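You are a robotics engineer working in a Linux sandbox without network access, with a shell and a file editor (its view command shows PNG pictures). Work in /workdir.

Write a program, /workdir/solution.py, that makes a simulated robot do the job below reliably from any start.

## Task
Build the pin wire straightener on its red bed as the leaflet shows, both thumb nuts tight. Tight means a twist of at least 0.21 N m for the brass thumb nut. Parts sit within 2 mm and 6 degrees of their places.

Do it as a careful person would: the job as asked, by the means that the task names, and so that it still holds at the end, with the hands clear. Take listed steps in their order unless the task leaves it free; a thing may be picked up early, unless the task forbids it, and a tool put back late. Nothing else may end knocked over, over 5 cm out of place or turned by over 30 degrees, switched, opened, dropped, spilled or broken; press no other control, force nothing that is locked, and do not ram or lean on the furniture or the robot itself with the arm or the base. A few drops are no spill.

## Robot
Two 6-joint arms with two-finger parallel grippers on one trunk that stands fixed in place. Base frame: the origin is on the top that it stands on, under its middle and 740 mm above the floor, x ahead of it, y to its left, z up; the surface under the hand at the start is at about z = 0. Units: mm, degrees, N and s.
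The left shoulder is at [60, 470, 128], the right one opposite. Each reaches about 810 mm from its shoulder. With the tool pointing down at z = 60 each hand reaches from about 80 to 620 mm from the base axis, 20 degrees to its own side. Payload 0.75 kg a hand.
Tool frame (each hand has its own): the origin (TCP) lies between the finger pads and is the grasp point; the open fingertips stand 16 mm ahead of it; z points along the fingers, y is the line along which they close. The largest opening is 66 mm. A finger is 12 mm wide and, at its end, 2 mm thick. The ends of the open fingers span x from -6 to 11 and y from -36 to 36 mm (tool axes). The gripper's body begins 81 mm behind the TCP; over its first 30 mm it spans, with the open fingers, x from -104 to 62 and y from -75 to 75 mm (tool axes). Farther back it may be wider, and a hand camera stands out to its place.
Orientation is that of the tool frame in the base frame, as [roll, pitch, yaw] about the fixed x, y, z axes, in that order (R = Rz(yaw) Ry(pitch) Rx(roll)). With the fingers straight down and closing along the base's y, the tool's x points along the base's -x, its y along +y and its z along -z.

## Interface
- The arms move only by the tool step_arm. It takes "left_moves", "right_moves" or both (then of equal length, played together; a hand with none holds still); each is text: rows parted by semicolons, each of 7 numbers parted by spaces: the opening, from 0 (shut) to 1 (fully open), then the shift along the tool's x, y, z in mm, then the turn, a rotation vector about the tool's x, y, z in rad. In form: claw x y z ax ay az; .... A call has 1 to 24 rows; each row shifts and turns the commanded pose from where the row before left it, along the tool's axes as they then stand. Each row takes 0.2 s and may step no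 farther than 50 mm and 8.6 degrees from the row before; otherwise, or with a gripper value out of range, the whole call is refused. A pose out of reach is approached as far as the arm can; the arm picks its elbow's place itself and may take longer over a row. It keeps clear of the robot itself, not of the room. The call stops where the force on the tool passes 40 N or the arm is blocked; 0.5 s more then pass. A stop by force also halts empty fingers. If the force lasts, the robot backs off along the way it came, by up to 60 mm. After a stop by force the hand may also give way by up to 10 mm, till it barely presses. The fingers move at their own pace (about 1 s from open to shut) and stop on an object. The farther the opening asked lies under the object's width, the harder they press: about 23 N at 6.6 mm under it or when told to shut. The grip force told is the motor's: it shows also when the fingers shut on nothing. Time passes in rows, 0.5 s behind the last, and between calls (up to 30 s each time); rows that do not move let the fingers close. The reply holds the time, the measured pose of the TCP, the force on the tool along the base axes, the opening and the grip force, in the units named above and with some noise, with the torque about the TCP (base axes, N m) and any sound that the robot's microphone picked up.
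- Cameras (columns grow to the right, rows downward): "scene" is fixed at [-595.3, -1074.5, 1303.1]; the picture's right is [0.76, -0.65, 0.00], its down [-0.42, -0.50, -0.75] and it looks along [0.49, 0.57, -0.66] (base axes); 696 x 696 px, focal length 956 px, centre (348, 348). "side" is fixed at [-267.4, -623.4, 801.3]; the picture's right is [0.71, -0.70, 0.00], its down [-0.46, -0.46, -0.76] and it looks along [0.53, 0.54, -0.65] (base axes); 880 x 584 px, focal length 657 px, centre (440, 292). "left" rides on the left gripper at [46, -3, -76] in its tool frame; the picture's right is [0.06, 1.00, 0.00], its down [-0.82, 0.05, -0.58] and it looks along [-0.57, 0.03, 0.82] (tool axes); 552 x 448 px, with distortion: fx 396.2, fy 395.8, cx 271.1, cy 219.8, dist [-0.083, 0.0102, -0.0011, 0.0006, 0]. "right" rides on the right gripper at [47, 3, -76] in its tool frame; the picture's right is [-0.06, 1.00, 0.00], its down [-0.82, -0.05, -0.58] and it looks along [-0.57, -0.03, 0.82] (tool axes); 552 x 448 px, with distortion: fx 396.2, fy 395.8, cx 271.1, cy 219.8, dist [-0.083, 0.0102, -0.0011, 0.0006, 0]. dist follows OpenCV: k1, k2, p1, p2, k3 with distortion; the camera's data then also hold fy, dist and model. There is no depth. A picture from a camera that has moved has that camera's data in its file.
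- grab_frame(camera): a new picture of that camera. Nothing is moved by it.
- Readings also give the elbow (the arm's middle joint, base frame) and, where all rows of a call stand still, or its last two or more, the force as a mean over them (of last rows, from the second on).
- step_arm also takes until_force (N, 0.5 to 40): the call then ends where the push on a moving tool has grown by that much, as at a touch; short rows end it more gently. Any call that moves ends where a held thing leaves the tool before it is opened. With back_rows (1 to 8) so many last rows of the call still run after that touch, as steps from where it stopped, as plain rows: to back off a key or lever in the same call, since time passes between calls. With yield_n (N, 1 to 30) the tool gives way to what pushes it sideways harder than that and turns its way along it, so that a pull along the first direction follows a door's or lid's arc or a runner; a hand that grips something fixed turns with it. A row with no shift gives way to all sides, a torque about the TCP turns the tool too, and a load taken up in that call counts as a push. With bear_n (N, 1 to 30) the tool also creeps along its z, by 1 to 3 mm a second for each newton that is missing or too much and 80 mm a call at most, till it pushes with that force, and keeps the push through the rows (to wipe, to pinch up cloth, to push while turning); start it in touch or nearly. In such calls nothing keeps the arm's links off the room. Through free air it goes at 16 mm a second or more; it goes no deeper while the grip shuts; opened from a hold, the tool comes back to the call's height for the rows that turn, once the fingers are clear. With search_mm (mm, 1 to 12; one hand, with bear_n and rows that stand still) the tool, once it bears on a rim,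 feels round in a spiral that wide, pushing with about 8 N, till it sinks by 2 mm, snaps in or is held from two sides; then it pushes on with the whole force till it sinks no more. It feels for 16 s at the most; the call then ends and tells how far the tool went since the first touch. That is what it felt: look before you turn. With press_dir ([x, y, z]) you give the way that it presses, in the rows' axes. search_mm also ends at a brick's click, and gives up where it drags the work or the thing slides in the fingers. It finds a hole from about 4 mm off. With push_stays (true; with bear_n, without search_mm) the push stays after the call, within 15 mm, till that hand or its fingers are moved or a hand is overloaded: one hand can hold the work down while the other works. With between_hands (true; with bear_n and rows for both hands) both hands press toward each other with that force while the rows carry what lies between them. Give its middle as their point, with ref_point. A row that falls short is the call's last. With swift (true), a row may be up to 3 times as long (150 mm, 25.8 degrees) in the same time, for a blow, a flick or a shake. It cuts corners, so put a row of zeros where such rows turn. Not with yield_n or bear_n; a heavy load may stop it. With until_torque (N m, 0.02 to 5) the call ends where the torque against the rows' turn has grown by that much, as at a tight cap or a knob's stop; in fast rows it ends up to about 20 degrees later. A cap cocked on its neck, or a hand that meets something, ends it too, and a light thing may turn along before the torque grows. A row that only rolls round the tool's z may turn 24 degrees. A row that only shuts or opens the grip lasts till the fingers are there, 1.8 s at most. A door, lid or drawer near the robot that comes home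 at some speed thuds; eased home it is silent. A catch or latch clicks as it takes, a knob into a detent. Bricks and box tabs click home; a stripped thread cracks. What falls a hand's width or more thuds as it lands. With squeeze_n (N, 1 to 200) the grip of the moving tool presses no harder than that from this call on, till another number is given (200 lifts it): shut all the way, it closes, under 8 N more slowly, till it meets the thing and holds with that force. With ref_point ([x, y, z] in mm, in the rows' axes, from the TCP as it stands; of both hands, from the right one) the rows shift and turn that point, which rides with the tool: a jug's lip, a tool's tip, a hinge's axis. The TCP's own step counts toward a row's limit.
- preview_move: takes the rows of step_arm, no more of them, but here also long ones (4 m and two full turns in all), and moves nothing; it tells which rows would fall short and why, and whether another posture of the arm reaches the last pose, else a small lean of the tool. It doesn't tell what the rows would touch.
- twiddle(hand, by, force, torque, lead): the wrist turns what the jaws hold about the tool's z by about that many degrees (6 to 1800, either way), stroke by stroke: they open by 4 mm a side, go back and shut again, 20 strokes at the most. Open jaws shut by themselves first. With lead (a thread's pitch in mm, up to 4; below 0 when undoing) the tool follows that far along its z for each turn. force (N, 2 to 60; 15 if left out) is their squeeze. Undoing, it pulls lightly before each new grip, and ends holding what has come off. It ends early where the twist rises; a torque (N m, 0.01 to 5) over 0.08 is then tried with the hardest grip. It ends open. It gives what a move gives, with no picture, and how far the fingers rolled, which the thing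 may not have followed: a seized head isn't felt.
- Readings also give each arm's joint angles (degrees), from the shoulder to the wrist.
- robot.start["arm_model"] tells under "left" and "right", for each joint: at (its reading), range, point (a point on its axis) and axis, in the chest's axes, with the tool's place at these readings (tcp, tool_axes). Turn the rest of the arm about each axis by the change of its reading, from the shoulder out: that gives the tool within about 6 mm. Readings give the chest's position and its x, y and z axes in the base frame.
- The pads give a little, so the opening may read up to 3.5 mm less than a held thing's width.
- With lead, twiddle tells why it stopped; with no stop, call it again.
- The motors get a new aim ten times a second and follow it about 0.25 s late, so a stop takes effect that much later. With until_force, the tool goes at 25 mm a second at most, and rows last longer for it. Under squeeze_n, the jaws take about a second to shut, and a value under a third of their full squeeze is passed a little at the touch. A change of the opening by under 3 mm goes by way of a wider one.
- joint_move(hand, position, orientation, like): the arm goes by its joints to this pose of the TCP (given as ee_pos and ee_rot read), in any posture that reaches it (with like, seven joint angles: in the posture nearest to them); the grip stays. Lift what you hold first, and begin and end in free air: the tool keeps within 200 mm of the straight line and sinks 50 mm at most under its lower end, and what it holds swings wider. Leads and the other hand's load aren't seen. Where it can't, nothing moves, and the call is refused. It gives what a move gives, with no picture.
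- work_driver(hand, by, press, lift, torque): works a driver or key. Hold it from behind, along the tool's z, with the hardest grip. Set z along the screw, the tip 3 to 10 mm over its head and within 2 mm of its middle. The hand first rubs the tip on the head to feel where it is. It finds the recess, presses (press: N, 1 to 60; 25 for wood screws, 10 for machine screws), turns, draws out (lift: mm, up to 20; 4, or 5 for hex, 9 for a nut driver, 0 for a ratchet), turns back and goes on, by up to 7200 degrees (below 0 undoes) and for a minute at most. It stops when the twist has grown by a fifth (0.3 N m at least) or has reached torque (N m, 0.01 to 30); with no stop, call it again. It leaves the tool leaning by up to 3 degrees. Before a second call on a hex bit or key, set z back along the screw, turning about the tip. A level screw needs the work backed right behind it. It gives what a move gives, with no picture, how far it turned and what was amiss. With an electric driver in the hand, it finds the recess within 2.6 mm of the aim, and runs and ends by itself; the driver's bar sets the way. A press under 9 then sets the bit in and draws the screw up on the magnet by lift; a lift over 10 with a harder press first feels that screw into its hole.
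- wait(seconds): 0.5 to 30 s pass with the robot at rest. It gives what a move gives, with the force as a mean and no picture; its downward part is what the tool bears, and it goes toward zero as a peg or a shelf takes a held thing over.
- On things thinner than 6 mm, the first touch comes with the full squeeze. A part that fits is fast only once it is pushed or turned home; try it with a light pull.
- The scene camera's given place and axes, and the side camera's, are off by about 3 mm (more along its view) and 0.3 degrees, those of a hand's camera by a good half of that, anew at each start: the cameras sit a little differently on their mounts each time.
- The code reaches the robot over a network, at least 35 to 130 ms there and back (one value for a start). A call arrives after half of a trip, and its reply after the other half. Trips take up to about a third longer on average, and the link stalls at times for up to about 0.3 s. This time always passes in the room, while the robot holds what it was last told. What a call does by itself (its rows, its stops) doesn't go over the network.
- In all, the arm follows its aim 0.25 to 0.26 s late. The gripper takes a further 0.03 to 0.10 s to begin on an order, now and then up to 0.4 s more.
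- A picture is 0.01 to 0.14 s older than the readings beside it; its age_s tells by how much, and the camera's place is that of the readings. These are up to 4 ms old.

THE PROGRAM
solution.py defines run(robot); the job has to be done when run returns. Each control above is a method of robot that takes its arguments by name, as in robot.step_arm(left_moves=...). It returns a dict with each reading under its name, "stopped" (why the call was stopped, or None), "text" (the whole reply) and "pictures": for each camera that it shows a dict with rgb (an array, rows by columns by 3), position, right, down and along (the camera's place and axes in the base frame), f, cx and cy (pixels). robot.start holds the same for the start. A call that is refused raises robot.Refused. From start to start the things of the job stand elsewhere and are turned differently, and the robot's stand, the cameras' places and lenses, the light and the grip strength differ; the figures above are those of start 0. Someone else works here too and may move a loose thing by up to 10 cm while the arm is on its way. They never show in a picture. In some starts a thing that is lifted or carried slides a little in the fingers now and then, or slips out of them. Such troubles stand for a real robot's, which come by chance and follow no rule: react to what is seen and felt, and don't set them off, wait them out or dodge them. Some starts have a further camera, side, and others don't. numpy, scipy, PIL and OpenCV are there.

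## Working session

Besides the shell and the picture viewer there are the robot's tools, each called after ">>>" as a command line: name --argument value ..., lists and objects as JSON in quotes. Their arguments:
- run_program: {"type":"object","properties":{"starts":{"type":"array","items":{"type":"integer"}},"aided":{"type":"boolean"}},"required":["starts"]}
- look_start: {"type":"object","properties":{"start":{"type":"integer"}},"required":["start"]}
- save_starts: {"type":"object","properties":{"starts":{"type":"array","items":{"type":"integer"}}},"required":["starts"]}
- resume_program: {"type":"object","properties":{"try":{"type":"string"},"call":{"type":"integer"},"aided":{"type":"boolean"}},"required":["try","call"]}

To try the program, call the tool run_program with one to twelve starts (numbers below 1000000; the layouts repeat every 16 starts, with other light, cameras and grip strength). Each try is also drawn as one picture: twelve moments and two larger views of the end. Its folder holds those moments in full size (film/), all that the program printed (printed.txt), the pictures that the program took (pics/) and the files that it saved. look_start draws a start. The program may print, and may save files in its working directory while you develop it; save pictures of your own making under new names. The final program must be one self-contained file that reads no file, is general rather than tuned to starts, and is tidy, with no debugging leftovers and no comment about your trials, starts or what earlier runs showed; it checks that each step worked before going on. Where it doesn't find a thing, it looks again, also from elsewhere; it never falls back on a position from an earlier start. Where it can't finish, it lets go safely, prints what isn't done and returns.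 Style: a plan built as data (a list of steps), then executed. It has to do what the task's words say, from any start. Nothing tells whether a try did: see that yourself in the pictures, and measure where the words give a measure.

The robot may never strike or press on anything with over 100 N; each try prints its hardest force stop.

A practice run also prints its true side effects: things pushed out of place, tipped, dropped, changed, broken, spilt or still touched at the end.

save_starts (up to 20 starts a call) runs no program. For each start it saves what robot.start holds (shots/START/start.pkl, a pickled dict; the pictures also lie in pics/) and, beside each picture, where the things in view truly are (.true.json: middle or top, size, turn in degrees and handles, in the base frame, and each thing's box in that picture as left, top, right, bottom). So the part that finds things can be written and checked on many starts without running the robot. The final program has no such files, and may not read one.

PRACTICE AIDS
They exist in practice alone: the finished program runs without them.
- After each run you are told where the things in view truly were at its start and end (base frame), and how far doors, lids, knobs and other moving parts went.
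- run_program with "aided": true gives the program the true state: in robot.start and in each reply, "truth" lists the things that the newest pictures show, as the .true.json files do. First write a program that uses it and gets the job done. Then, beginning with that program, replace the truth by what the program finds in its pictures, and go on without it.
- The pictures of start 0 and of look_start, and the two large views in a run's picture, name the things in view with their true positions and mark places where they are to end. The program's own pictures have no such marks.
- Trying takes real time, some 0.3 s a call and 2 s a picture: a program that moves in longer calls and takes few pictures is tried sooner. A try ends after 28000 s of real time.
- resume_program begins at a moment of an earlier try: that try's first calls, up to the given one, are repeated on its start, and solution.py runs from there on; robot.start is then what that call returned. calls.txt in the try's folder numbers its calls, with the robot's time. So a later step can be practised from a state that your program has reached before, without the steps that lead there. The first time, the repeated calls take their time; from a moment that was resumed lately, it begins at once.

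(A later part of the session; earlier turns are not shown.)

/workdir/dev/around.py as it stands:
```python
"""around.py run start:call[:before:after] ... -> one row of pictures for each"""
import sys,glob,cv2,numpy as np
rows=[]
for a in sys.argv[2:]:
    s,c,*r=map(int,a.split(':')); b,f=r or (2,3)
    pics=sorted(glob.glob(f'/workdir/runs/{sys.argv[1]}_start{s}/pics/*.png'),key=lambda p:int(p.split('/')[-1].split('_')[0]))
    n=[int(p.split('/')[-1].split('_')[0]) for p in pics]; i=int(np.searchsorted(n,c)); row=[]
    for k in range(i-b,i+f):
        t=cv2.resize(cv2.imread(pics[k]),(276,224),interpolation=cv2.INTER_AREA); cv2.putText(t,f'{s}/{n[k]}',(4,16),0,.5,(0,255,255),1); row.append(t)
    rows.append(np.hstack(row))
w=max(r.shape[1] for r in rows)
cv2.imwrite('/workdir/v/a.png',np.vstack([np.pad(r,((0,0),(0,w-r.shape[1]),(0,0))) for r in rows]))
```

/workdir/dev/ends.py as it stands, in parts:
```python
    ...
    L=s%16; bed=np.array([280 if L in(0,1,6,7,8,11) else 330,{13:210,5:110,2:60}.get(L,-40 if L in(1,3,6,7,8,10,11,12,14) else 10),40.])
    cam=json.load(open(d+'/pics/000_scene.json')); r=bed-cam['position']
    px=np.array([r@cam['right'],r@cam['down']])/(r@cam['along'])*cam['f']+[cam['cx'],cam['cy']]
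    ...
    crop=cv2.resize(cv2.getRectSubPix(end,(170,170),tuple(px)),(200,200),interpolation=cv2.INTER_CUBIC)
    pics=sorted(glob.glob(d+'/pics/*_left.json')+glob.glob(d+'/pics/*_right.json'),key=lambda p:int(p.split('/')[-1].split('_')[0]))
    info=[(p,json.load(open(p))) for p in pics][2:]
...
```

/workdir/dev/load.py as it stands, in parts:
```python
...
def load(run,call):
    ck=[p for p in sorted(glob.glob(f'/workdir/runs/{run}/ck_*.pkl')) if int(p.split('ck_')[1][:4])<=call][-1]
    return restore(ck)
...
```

```bash
cd /workdir; ls -d */ | head -50; ls tries 2>/dev/null | tail -30
```

```text
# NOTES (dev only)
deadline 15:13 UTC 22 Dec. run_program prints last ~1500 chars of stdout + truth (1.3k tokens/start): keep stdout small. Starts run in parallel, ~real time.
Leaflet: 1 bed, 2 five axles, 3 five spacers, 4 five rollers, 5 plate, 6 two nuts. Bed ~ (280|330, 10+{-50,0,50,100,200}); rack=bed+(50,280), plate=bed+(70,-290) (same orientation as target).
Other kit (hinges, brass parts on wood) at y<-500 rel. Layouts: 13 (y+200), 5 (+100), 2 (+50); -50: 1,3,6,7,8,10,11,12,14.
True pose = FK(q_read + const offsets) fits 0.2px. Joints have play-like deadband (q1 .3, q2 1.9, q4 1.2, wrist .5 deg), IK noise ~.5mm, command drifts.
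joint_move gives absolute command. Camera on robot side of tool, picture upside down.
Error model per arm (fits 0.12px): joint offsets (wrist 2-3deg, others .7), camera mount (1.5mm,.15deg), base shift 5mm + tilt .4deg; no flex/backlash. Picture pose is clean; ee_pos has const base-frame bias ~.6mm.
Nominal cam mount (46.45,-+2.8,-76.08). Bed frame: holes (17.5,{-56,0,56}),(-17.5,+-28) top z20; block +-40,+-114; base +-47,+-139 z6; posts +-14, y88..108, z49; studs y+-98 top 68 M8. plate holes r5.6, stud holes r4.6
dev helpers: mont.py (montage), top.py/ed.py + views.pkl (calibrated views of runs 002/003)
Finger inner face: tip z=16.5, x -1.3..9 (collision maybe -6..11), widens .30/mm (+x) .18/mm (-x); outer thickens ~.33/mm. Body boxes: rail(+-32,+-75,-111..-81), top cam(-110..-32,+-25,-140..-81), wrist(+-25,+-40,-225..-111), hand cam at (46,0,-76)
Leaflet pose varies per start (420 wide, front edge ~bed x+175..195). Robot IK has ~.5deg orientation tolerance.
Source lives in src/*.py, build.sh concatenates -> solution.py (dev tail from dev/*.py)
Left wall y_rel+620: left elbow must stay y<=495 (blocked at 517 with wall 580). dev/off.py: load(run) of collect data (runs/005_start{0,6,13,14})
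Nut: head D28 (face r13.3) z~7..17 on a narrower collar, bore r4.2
files >40MB are lost on restart. dev/harness.py (LOG, keep_view, checkpoint/restore), build: ./build.sh dev/harness.py dev/t_all.py
__pycache__/
dev/
old/
pics/
runs/
shots/
src/
start0/
v/
```

```bash
cd /workdir && python3 dev/around.py 028 149:750:3:3 153:571:3:3 160:797:3:3 149:588:3:3 152:1037:3:3 156:323:3:3 && python3 - <<'E'
import cv2
print(cv2.imread('/workdir/v/a.png').shape)
E
ls runs/028_start149 runs/028_start149/film; ls runs | grep 028
```

```text
(1344, 1656, 3)
runs/028_start149:
calls.txt
film
film.png
pics
printed.txt
solution.py

runs/028_start149/film:
00_0s.png
01_27s.png
02_77s.png
03_144s.png
04_201s.png
05_309s.png
06_429s.png
07_652s.png
08_766s.png
09_899s.png
10_1107s.png
11_1232s.png
028_start149
028_start150
028_start151
028_start152
028_start153
028_start154
028_start155
028_start156
028_start157
028_start158
028_start159
028_start160
```

View /workdir/v/a.png

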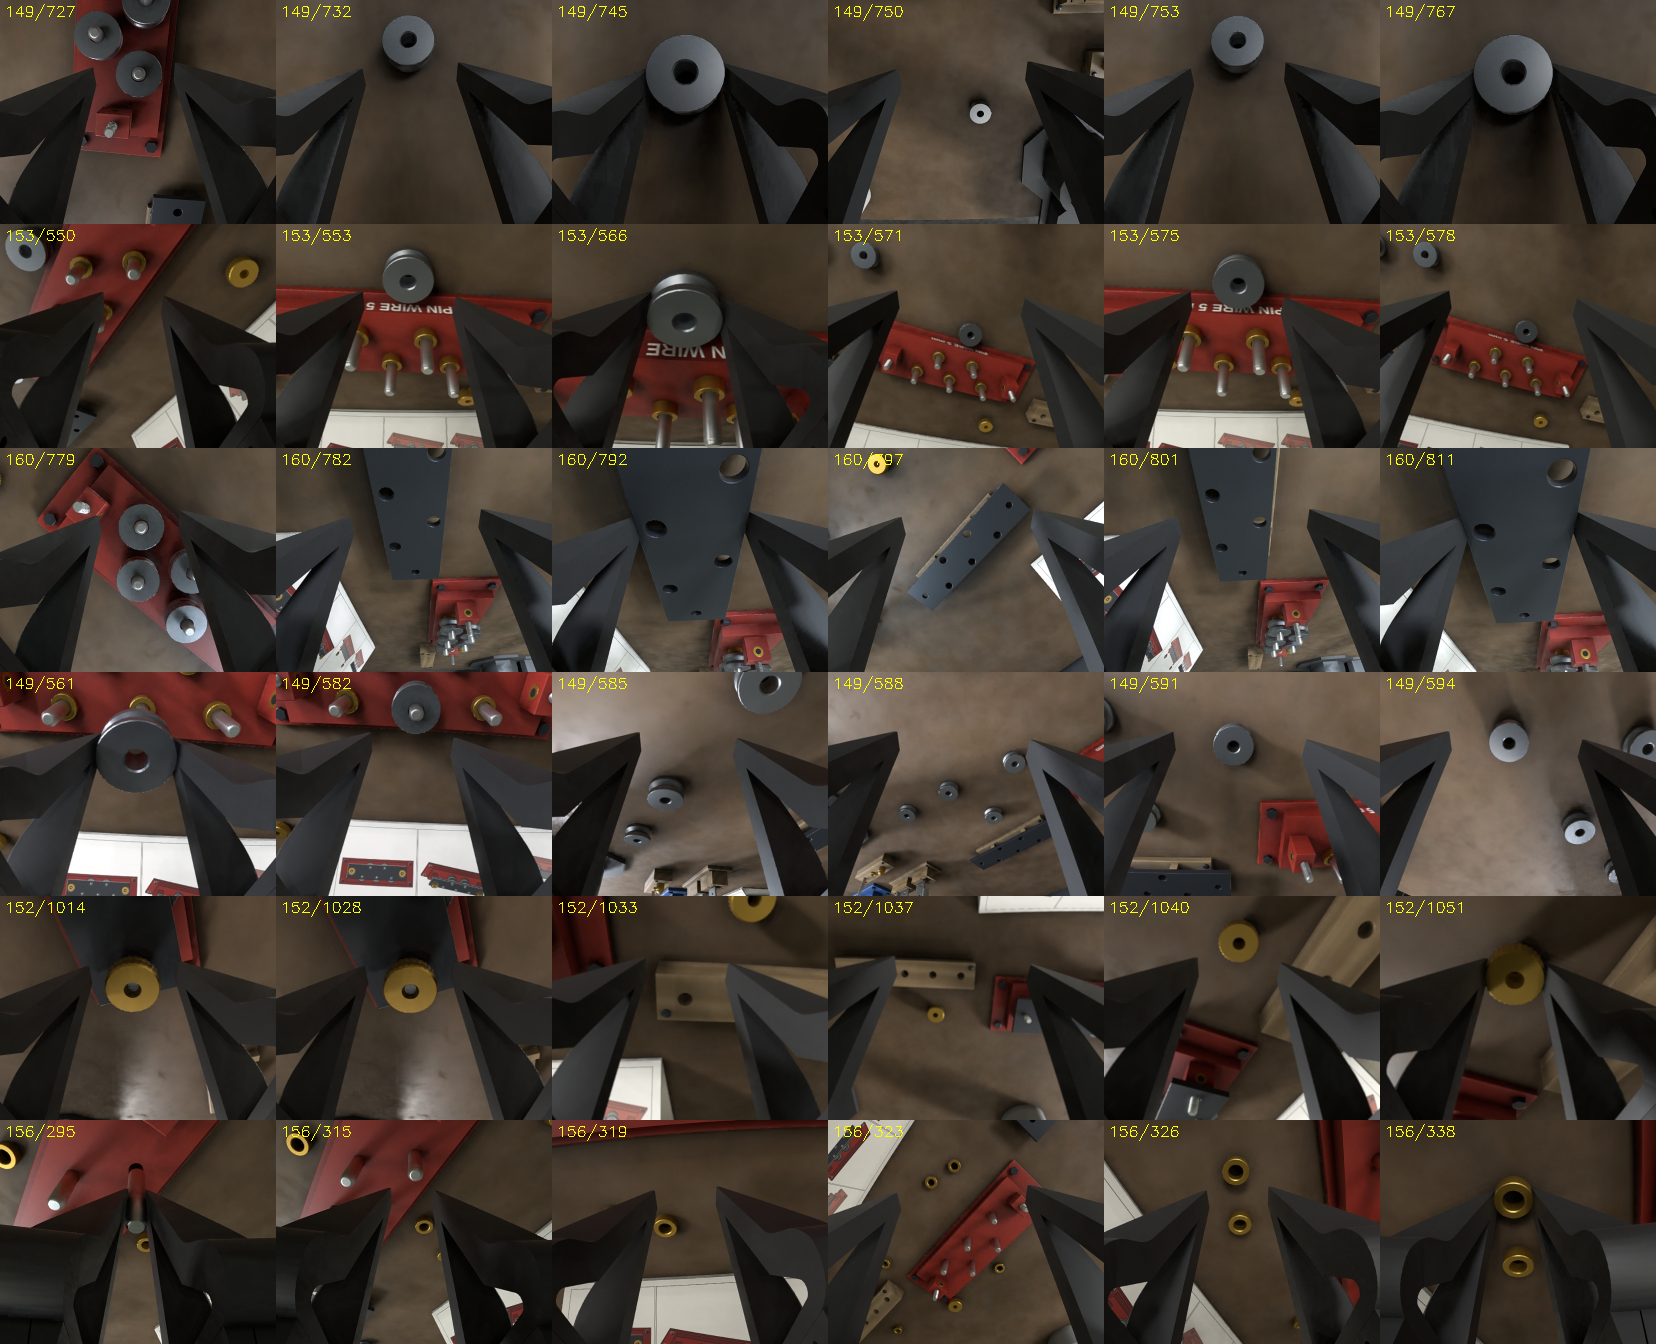

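```bash
cd /workdir && python3 dev/ends.py 028 | cut -c1-260; head -5 runs/028_start149/calls.txt | cut -c1-250; wc -l runs/028_start149/calls.txt; cat runs/028_start1*/printed.txt | head -30
```

```text
149 LgbbLgbbLgbbbLgbbLgbbLgbbLgbbLgbbLgbbLgbbLgbbLHLLLgbbLgbbbLgbbLgHggbbLgLgbbbLgbbbbbbbbbbbLgbbbbbbbbbbbbb ['588_left', '750_right']
150 LgbbLgbbLgbbLgbbLgbbLgbbLgbbLgbbLgbbLgbbLgbbLgbbLgbbLgbbLgbbLgbbbLgbbbbbbbbbbbLgbbbbbbbbbbb []
151 LgbbLgbbLgbbLgbbLgbbLgbbLgbbLgbbLLLLgbbLLgbbLgbbLgbbLgbbLgbbLgbbLgbbbbbbbbbLgbbbbbbbbbbbLgbbbbbbbbbbb []
152 LgbbLgbbLgbbLgbbLgbbLgbbLgbbLgbbLgbbLgbbLgbbLgbbLgbbLgbbLgbbLgbbbbbbbbbbLgbbbbbbbbbbLHLgbbbbbbbbbbb ['1037_left']
153 LgbbLgbbLgbbLgbbLgbbLgbbLgbbLgbbLgbbLgbbLgHLHLgbbbbLgbbLgbbLgbbLgbbbLgbbbLgbbbbbbbbbbbLgbbbbbbbbbbb ['571_left', '578_left']
154 LgbbLgbbLgbbLgbbLgbbLgbbLgbbbLgbbLgbbLgbbLgbbLgbbLgbbLgbbLgbbLgbbbLgbbbbbbbbbbbLgbbbbbbbbbbbb []
155 LgbbbLgbbLgbbLgbbLgbbLgbbLgbbbLgbbLgbbLgbbLgbbLgbbLgbbLgbbLgbbLgbbbLgbbbbbbbbbbbLgbbbbbbbbbbb []
156 LgbbLgbbLgbbLgbbLgbbLHLgbbLgbbLgbbLgbbLgbbLgbbLgbbLgbbLgbbLgbbLgbbbLgbbbbbbbbbbbbLgbbbbbbbbbbbb ['323_right']
157 LgbbLgbbLgbbLgbbLgbbLgbbLgbbLgbbLgbbLgbbLgbbLgbbLgbbLgbbLgbbLgLgbbbLgbbbbbbbbbbbLgbbbbbbbbbbb []
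158 LgbbLgbbLgbbLgbbLgbbbLgbbLgbbLgbbLgbbggbbbLgbbLgbbLgbbLgbbLLLgbbLgbbbLgbbbbbbbbbbbLgbbbbbbbbbbb []
159 LgbbLgbbLgbbLgbbLgbbbbbLgbbLgbbLgbbLgbbLgbbLgbbLgbbLgbbLgbbLgbbbLgbbbbbbbbbbbbLgbbbbbbbbbbbLgbbbbbbbbbbbb []
160 LgbbLgbbLgbbLgbbLgbbbLgbbLgbbLgbbLgbbLgbbLgbbLgbbLgbbLgbbLgbbLgHLgbbbLgbbbbbbbbbbbbbLgbbbbbbbbbbb ['797_right']
1 0.1 s grab_frame
2 0.2 s grab_frame
3 2.5 s step_arm
4 4.1 s step_arm
5 4.1 s grab_frame
1109 runs/028_start149/calls.txt
```

```bash
cd /workdir && sed -n 1,60p solution.py; grep -n "^def \|^class \|^    def " solution.py | wc -l; sed -n '/^class Step/,$p' solution.py | head -5
```

```text
"""Build the pin wire straightener on its red bed.

The arms' readings are some millimetres and degrees off, so each arm is first calibrated
with its hand camera against the five holes of the bare bed.  Every part is then looked at
just before it is taken, measured again in the fingers, steered over its place by feedback
on the readings, and looked at once more when it has been let go.

Units are mm and degrees.  Poses are 4 x 4 matrices in the base frame.
"""
import itertools
from dataclasses import dataclass, replace

import cv2
import numpy as np
from scipy.optimize import least_squares
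from scipy.spatial.transform import Rotation

# ---------------------------------------------------------------------------------------
# The kit.  Places are given in the bed's frame, whose origin is on the table under its middle.
# ---------------------------------------------------------------------------------------

HOLES = np.array([(17.5, -56), (-17.5, -28), (17.5, 0), (-17.5, 28), (17.5, 56)])
STUDS = np.array([(0.0, -98), (0.0, 98)])
HOLE_RADIUS, HOLE_FLOOR, BED_TOP = 5.1, 6.0, 20.0
POST_TOP, THREAD_START, STUD_TOP = 48.0, 61.5, 68.0
PITCH, HEAD_HEIGHT = 1.25, 10.0  # of the thumb nuts
PLATE_HOLES, PLATE_BORES = np.vstack([HOLES, STUDS]), [5.6] * 5 + [4.6] * 2
RACK_SLOTS = np.array([(0.0, y) for y in (-84, -42, 0, 42, 84)])
RACK_FLOOR, RACK_TOP, STAND_TOP = 8.0, 26.0, 18.0
LEAFLET_WIDTH, LEAFLET_HEIGHT, LEAFLET_SETBACK, LEAFLET_DEPTH = 420.0, 273.0, 130.0, 195.0
# The share of the table that belongs to this kit: beyond it are walls and another kit.
WORK_DEPTH, WORK_LEFT, WORK_RIGHT = 400.0, 610.0, -520.0


@dataclass(frozen=True)
class Kind:
    """A kind of part.  A part's frame has its origin in the middle of its top face."""
    name: str
    count: int
    width: float
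    length: float
    height: float
    grip: float  # how far under the top face the fingertips hold it
    face: float = 0.0  # radius of the top face of a round part
    bore: float = 0.0
    brass: bool = False

    @property
    def barrel(self):
        """The length of a round part's thickest stretch, from its top face on."""
        return HEAD_HEIGHT if self is NUT else self.height

    @property
    def hue(self):
        """Weights of the logarithms of red, green and blue that tell the part from the table."""
        return np.array([0, 1, -1] if self.brass else [-1, 0, 1])


AXLE = Kind("axle", 5, 10, 10, 52, grip=22, face=3.7)
SPACER = Kind("spacer", 5, 19, 19, 9, grip=8, face=9.4, bore=5.5, brass=True)
209
class Step:
    """One thing to do to one part on the bed."""
    verb: str
    kind: Kind
    seat: tuple  # the part's place in the bed's frame
```

```bash
cd /workdir && cat > dev/seq.py <<'E'
"""seq.py run start -> letter and picture number of each hand picture"""
import sys,glob,json,numpy as np
run=sys.argv[1]
for s in map(int,sys.argv[2:]):
    d=f'/workdir/runs/{run}_start{s}'
    L=s%16; bed=np.array([280 if L in(0,1,6,7,8,11) else 330,{13:210,5:110,2:60}.get(L,-40 if L in(1,3,6,7,8,10,11,12,14) else 10),40.])
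    pics=sorted(glob.glob(d+'/pics/*_left.json')+glob.glob(d+'/pics/*_right.json'),key=lambda p:int(p.split('/')[-1].split('_')[0]))
    info=[(p,json.load(open(p))) for p in pics][2:]
    tip=lambda j:np.array(j['position'])+98*np.array(j['along'])
    def letter(j):
        p=tip(j); at=abs(p[0]-bed[0])<45 and abs(p[1]-bed[1])<125
        return 'H' if j['position'][2]>235 else 'b' if at and p[2]>22 else 'L' if p[2]>(75 if p[1]>bed[1]+180 and abs(p[0]-bed[0]-50)<25 else 40) else 'g'
    w=''.join(letter(j) for p,j in info); k=w.index('Lg')
    print(s,' '.join(letter(j)+p.split('/')[-1].split('_')[0]+p.split('/')[-1].split('_')[1][0] for p,j in info[k:]))
E
python3 dev/seq.py 028 149 151 153 157 158 159
```

```text
149 L110l g124l b131l b151l L155l g170l b179l b204l L208l g221l b228l b232l b248l L251l g265l b272l b286l L290l g303l b310l b325l L329l g340l b344l b365l L369l g380l b386l b415l L418l g429l b433l b453l L456l g468l b472l b495l L498l g509l b513l b541l L544l g557l b561l b582l L585l H588l L591l L594l L599l g612l b616l b639l L642l g655l b660l b681l b684l L688r g702r b707r b727r L732r g745r H750r g753r g767r b772r b802r L806r g817r L838l g848l b852l b863l b877l L881l g893l b897l b913l b917l b932l b945l b955l b963l b973l b982l b992l b1009l L1014l g1031l b1035l b1046l b1060l b1080l b1083l b1095l b1103l b1111l b1120l b1128l b1136l b1144l b1164l
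151 L101l g117l b127l b154l L158l g173l b180l b200l L203l g217l b227l b246l L249l g262l b269l b289l L292l g305l b311l b329l L333r g344r b348r b371r L375r g386r b390r b409r L414l g424l b428l b450l L454r L459l L464r L470l g481l b485l b503l L506l L509l g521l b525l b549l L554r g567r b571r b587r L590r g602r b606r b625r L628r g641r b645r b666r L669r g681r b685r b707r L710r g722r b728r b749r L752r g762r b767r b777r b785r b790r b794r b807r b817r b832r b845r L848r g859r b864r b877r b881r b893r b906r b915r b922r b938r b948r b956r b971r L977l g990l b994l b1007l b1011l b1025l b1038l b1047l b1056l b1069l b1080l b1089l b1107l
153 L127l g141l b148l b164l L167l g181l b188l b205l L208l g221l b227l b252l L255l g269l b275l b290l L293l g307l b313l b336l L341r g352r b356r b378r L383l g394l b398l b424l L427l g440l b444l b471l L474l g484l b489l b511l L514l g526l b530l b550l L553l g566l H571l L575l H578l L582l g595l b600l b613l b627l b646l L651r g664r b669r b687r L691l g704l b708l b727l L731r g746r b750r b767r L771r g785r b789r b808r b811r L814r g825r b829r b841r b850r L854l g865l b869l b885l b890r b902r b911r b924r b934r b944r b953r b961r b974r L979r g990r b995r b1008r b1013l b1027l b1036l b1049l b1060l b1072l b1081l b1090l b1108l
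157 L141l g155l b161l b186l L190l g203l b210l b226l L229l g242l b247l b272l L276l g289l b296l b310l L314l g327l b333l b346l L349l g361l b365l b389l L392l g404l b408l b431l L434l g446l b451l b475l L479l g490l b494l b515l L519l g530l b536l b556l L559l g572l b576l b598l L601l g614l b618l b642l L645l g658l b662l b683l L686l g700l b705l b731l L734l g749l b753l b771l L776r g787r L806l g818l b822l b833l b843l L846l g858l b862l b879l b883l b897l b909l b918l b926l b936l b944l b952l b967l L971l g984l b988l b1006l b1010l b1023l b1036l b1043l b1050l b1058l b1067l b1075l b1091l
158 L113l g127l b134l b156l L159l g173l b180l b197l L200l g214l b221l b244l L247l g262l b269l b294l L297l g310l b318l b341l b364l L369r g380r b384r b404r L407r g424r b428r b456r L461l g472l b476l b499l L502l g513l b517l b534l g538l g549l b553l b566l b594l L599r g612r b616r b634r L637r g649r b653r b670r L673r g686r b690r b710r L714r g726r b733r b752r L756r L772r L775r g787r b792r b808r L811r g821r b825r b841r b855r L858r g869r b873r b889r b893r b906r b915r b928r b935r b946r b954r b962r b980r L986l g997l b1002l b1016l b1020l b1031l b1042l b1053l b1065l b1074l b1081l b1100l b1122l
159 L106l g121l b130l b145l L149l g162l b168l b187l L190l g205l b212l b238l L242l g255l b262l b283l L286l g300l b306l b325l b342l b353l b370l L375r g386r b390r b414r L419l g430l b436l b459l L463l g474l b478l b506l L509l g521l b525l b547l L550l g561l b565l b585l L589r g604r b608r b625r L628r g641r b645r b662r L666l g680l b684l b705l L710r g723r b727r b744r L748r g761r b765r b775r b798r L801r g811r b815r b827r b836r b841r b845r b857r b871r b884r b897r b914r b921r b929r L932r g944r b948r b962r b966r b977r b989r b997r b1012r b1019r b1027r b1036r b1058r L1065l g1077l b1081l b1091l b1103l b1107l b1124l b1133l b1142l b1150l b1159l b1168l b1175l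 b1188l
```

```bash
cd /workdir && python3 dev/around.py 028 151:459:2:5 151:506:1:4 158:756:1:5 158:538:2:4 159:325:2:5 157:787:1:5 && cp v/a.png v/a1.png && python3 dev/around.py 028 151:767:2:6 151:817:1:6 159:798:3:5 159:841:2:6 153:582:2:6 152:885:4:4 && cp v/a.png v/a2.png
```

```text
(no output)
```

View /workdir/v/a1.png

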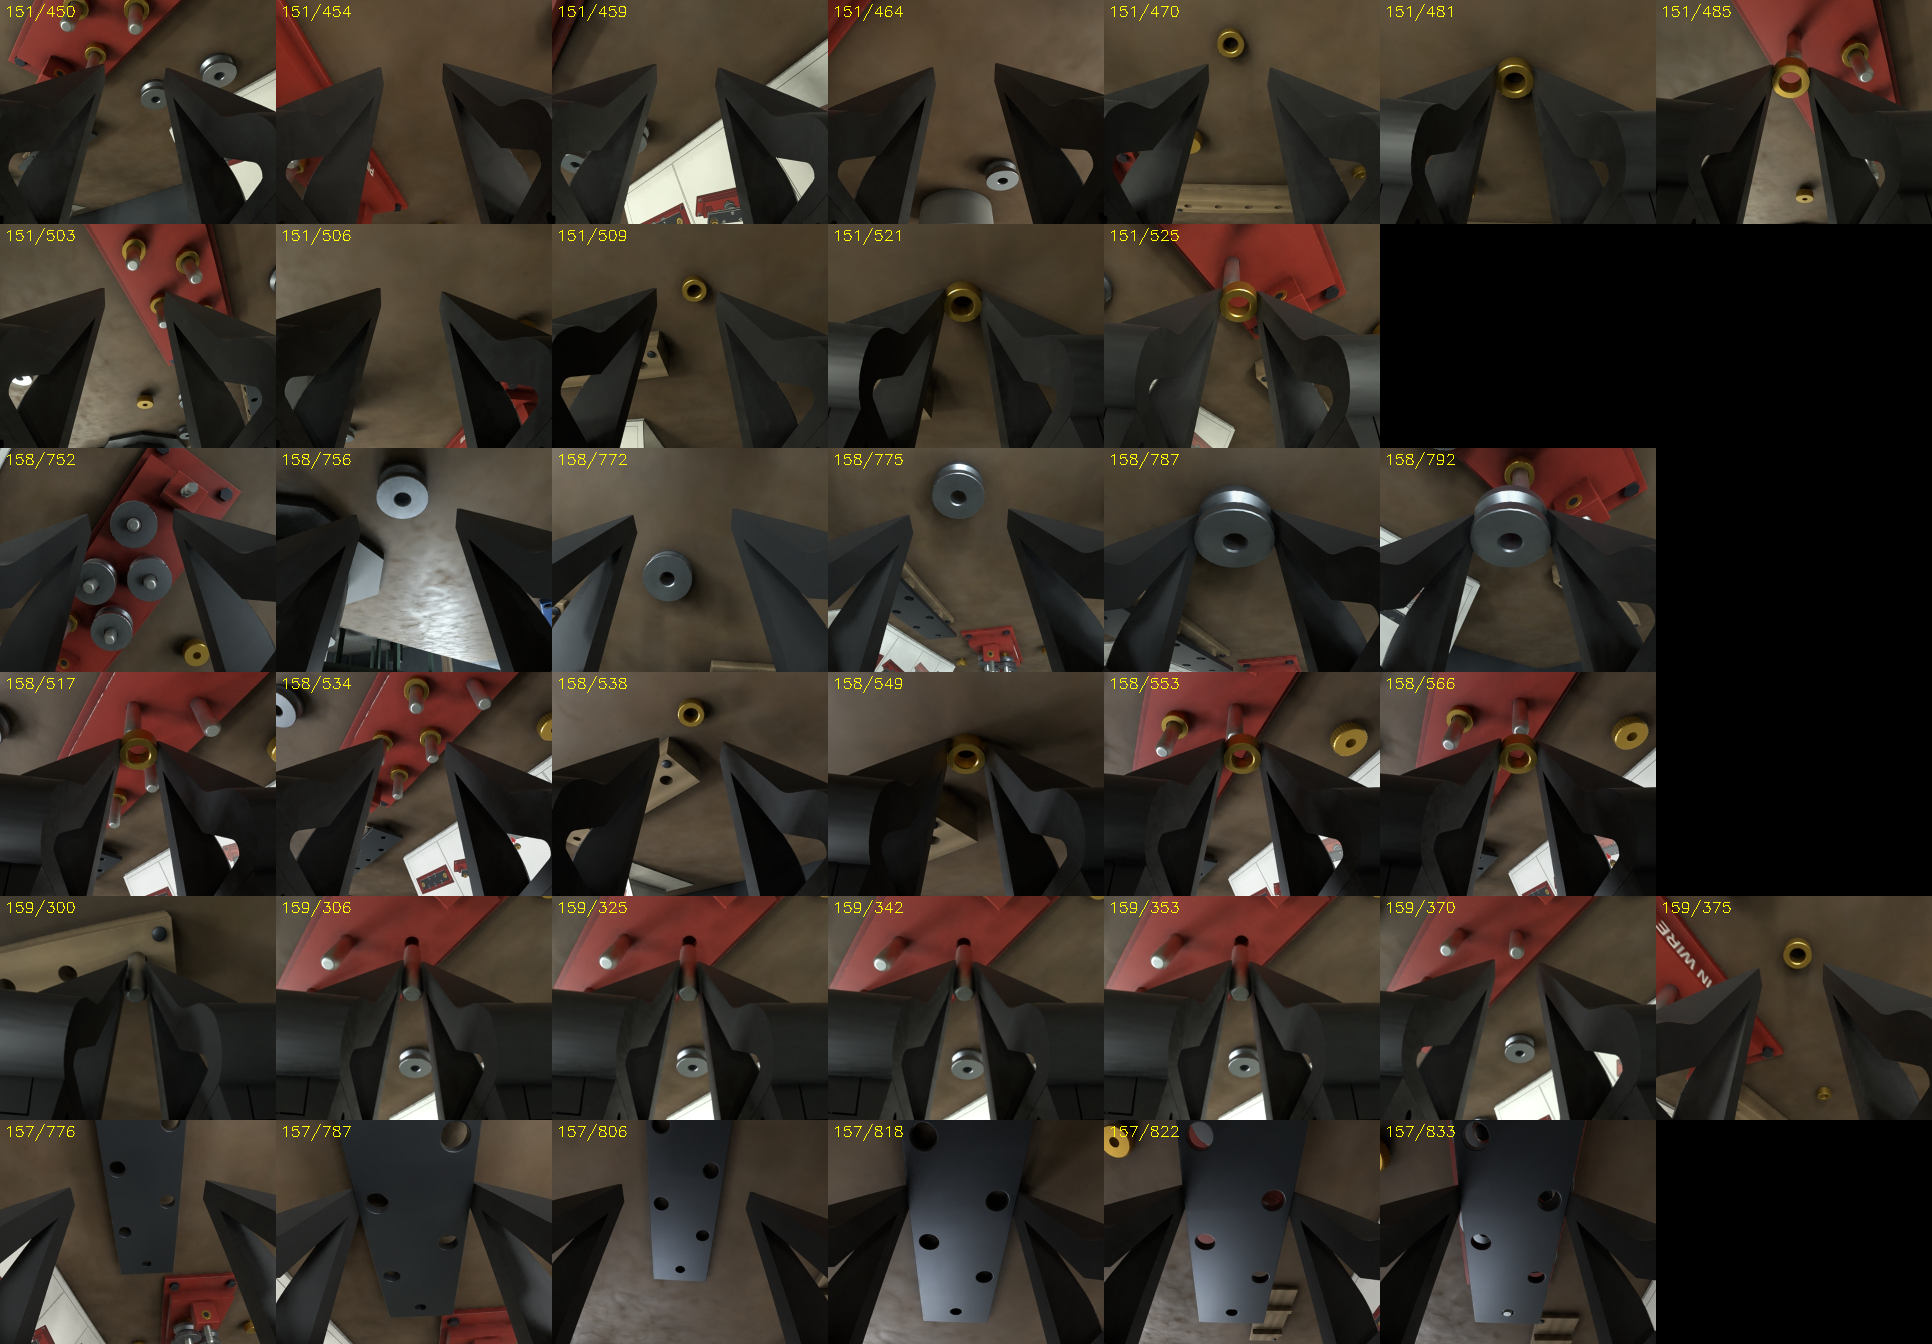

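View /workdir/v/a2.png

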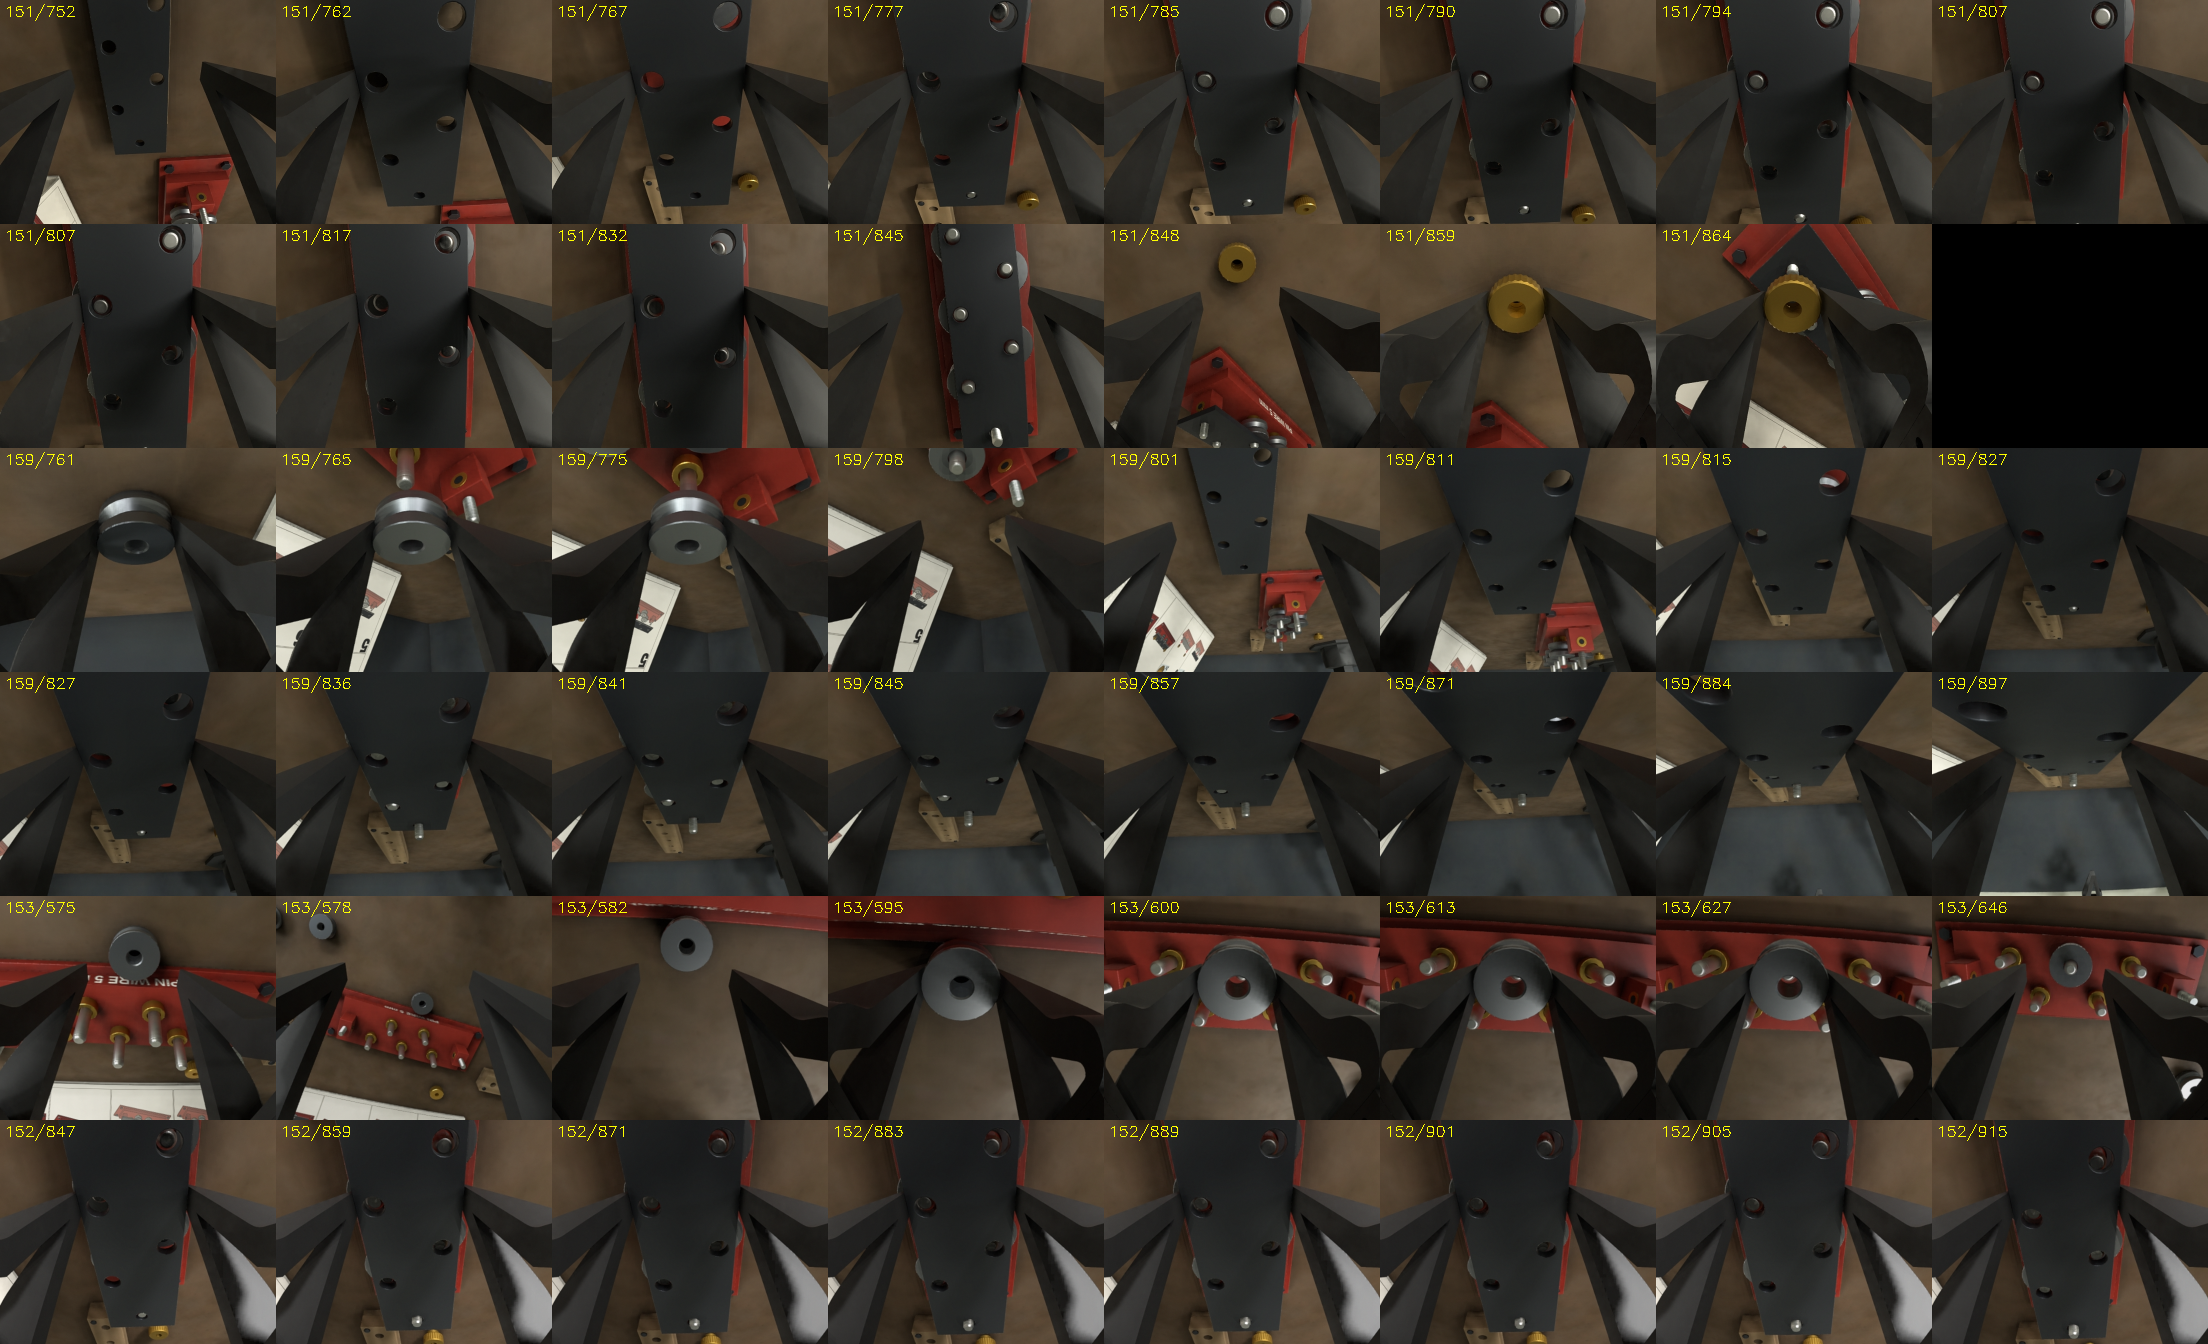

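```bash
cd /workdir && python3 dev/around.py 028 159:897:2:5 159:948:2:5 && python3 - <<'E'
import json,glob,numpy as np
for p in sorted(glob.glob('/workdir/runs/028_start159/pics/*_right.json'),key=lambda p:int(p.split('/')[-1].split('_')[0])):
    n=int(p.split('/')[-1].split('_')[0])
    if 795<n<935:
        j=json.load(open(p)); a=np.array(j['along']); print(n,np.round(j['position'],1),np.round(a,3),np.round(np.degrees(np.arccos(-a[2])),1))
E
wc -l src/*.py; grep -n "PLATE" src/*.py | cut -c1-170
```

```text
798 [294.8  13.7 164.9] [ 0.534  0.701 -0.472] 61.8
801 [ 394.2 -370.7  145.6] [ 0.005  0.796 -0.606] 52.7
811 [ 397.  -351.4   93. ] [-0.01   0.791 -0.612] 52.3
815 [328.7 -54.7 164.1] [ 0.025  0.801 -0.598] 53.3
827 [326.  -58.  135.4] [ 0.01   0.801 -0.599] 53.2
836 [326.6 -58.  128.2] [ 0.011  0.808 -0.588] 54.0
841 [325.4 -62.9 124. ] [ 0.005  0.841 -0.541] 57.3
845 [324.9 -67.4 118.8] [ 0.     0.874 -0.486] 60.9
857 [324.2 -72.4 116. ] [ 0.007  0.904 -0.428] 64.6
871 [323.1 -76.3 108.7] [ 0.009  0.938 -0.347] 69.7
884 [322.2 -81.  103.3] [ 0.005  0.959 -0.283] 73.6
897 [326.1 -85.   96.9] [-0.018  0.979 -0.205] 78.2
914 [322.5 -92.8  87.9] [-0.018  0.994 -0.108] 83.8
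921 [322.8 -91.6  75.6] [-0.017  0.994 -0.112] 83.6
929 [ 331.7 -102.   143.9] [ 0.001  0.995 -0.095] 84.5
932 [ 213.  -129.2  150.7] [ 0.316  0.498 -0.808] 36.1
   179 src/10_core.py
   158 src/15_view.py
   238 src/20_arm.py
   349 src/35_find.py
    65 src/37_calib.py
   281 src/40_bench.py
   369 src/50_survey.py
   549 src/60_build.py
    16 src/70_run.py
  2204 total
src/10_core.py:27:PLATE_HOLES, PLATE_BORES = np.vstack([HOLES, STUDS]), [5.6] * 5 + [4.6] * 2
src/10_core.py:62:PLATE = Kind("bridge plate", 1, 54, 228, 6, grip=6.5)
src/35_find.py:61:    if kind is PLATE:
src/35_find.py:62:        return circles(at_height(PLATE_HOLES, 0), PLATE_BORES)
src/35_find.py:82:    if kind is PLATE:
src/35_find.py:110:    if kind is PLATE:
src/35_find.py:115:            return apply(moved(v), circles(at_height(PLATE_HOLES, 0), PLATE_BORES + v[6]))
src/35_find.py:126:    if kind is PLATE:
src/35_find.py:127:        fits = [fit_face(view, PLATE, guess @ turn("x", pitch), 6 if pitch == 0 else 4)
src/40_bench.py:113:                solids.append(Solid(part.pose, size, 0.0 if part.kind is PLATE else part.kind.width / 2))
src/40_bench.py:189:    spins = np.zeros(1) if part.kind is PLATE else np.arange(0, 360, 7.5)
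src/40_bench.py:197:    if part.kind is PLATE:
src/40_bench.py:222:    if part.kind is PLATE:
src/40_bench.py:255:    yaws = [0, 90, 180, 270] if lying else [0, -30, 30] if kind is PLATE else [0]
src/50_survey.py:64:        heavy = arm.held is not None and arm.held.kind is PLATE
src/50_survey.py:292:            pose = self.note_pattern(view, find_plate_holes, floor + PLATE.height, PLATE_HOLES, 6)
src/50_survey.py:296:                self.bench.parts.append(Part(PLATE, pose @ shift(UP * (floor + PLATE.height))))
src/50_survey.py:301:        fits = [(view, *find_face(view, PLATE, self.bench.bed @ shift(UP * z), 0))
src/50_survey.py:305:        if support > 0.5 and has_colour_of(PLATE, view, pose):
src/50_survey.py:306:            self.bench.parts.append(Part(PLATE, pose))
src/50_survey.py:317:        if self.missing([PLATE]):
src/50_survey.py:358:                if trail is not None and kind is not PLATE:
src/50_survey.py:366:        self.search((AXLE, SPACER, ROLLER, PLATE, NUT), 30, earlier=self.views)
src/60_build.py:25:        return self.floor + 2.5 if self.kind in (PLATE, NUT) else self.entry - 6
src/60_build.py:325:        return arm.held.kind is PLATE and norm(offset[:2]) < 8 and offset[2] < STUD_TOP + 3
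src/60_build.py:336:            ends = apply(arm.pose @ part.pose, at_height(STUDS, -PLATE.height))[:, 2]
src/60_build.py:362:        if not (self.lower_plate if kind is PLATE else self.lower_part)(arm, step, seat):
src/60_build.py:427:        if step.kind is PLATE:
src/60_build.py:543:    plan += [Step("put", PLATE, (0, 0), STUD_TOP, POST_TOP)]
src/60_build.py:546:                 Step("tighten", NUT, tuple(stud), THREAD_START, POST_TOP + PLATE.height)]
```

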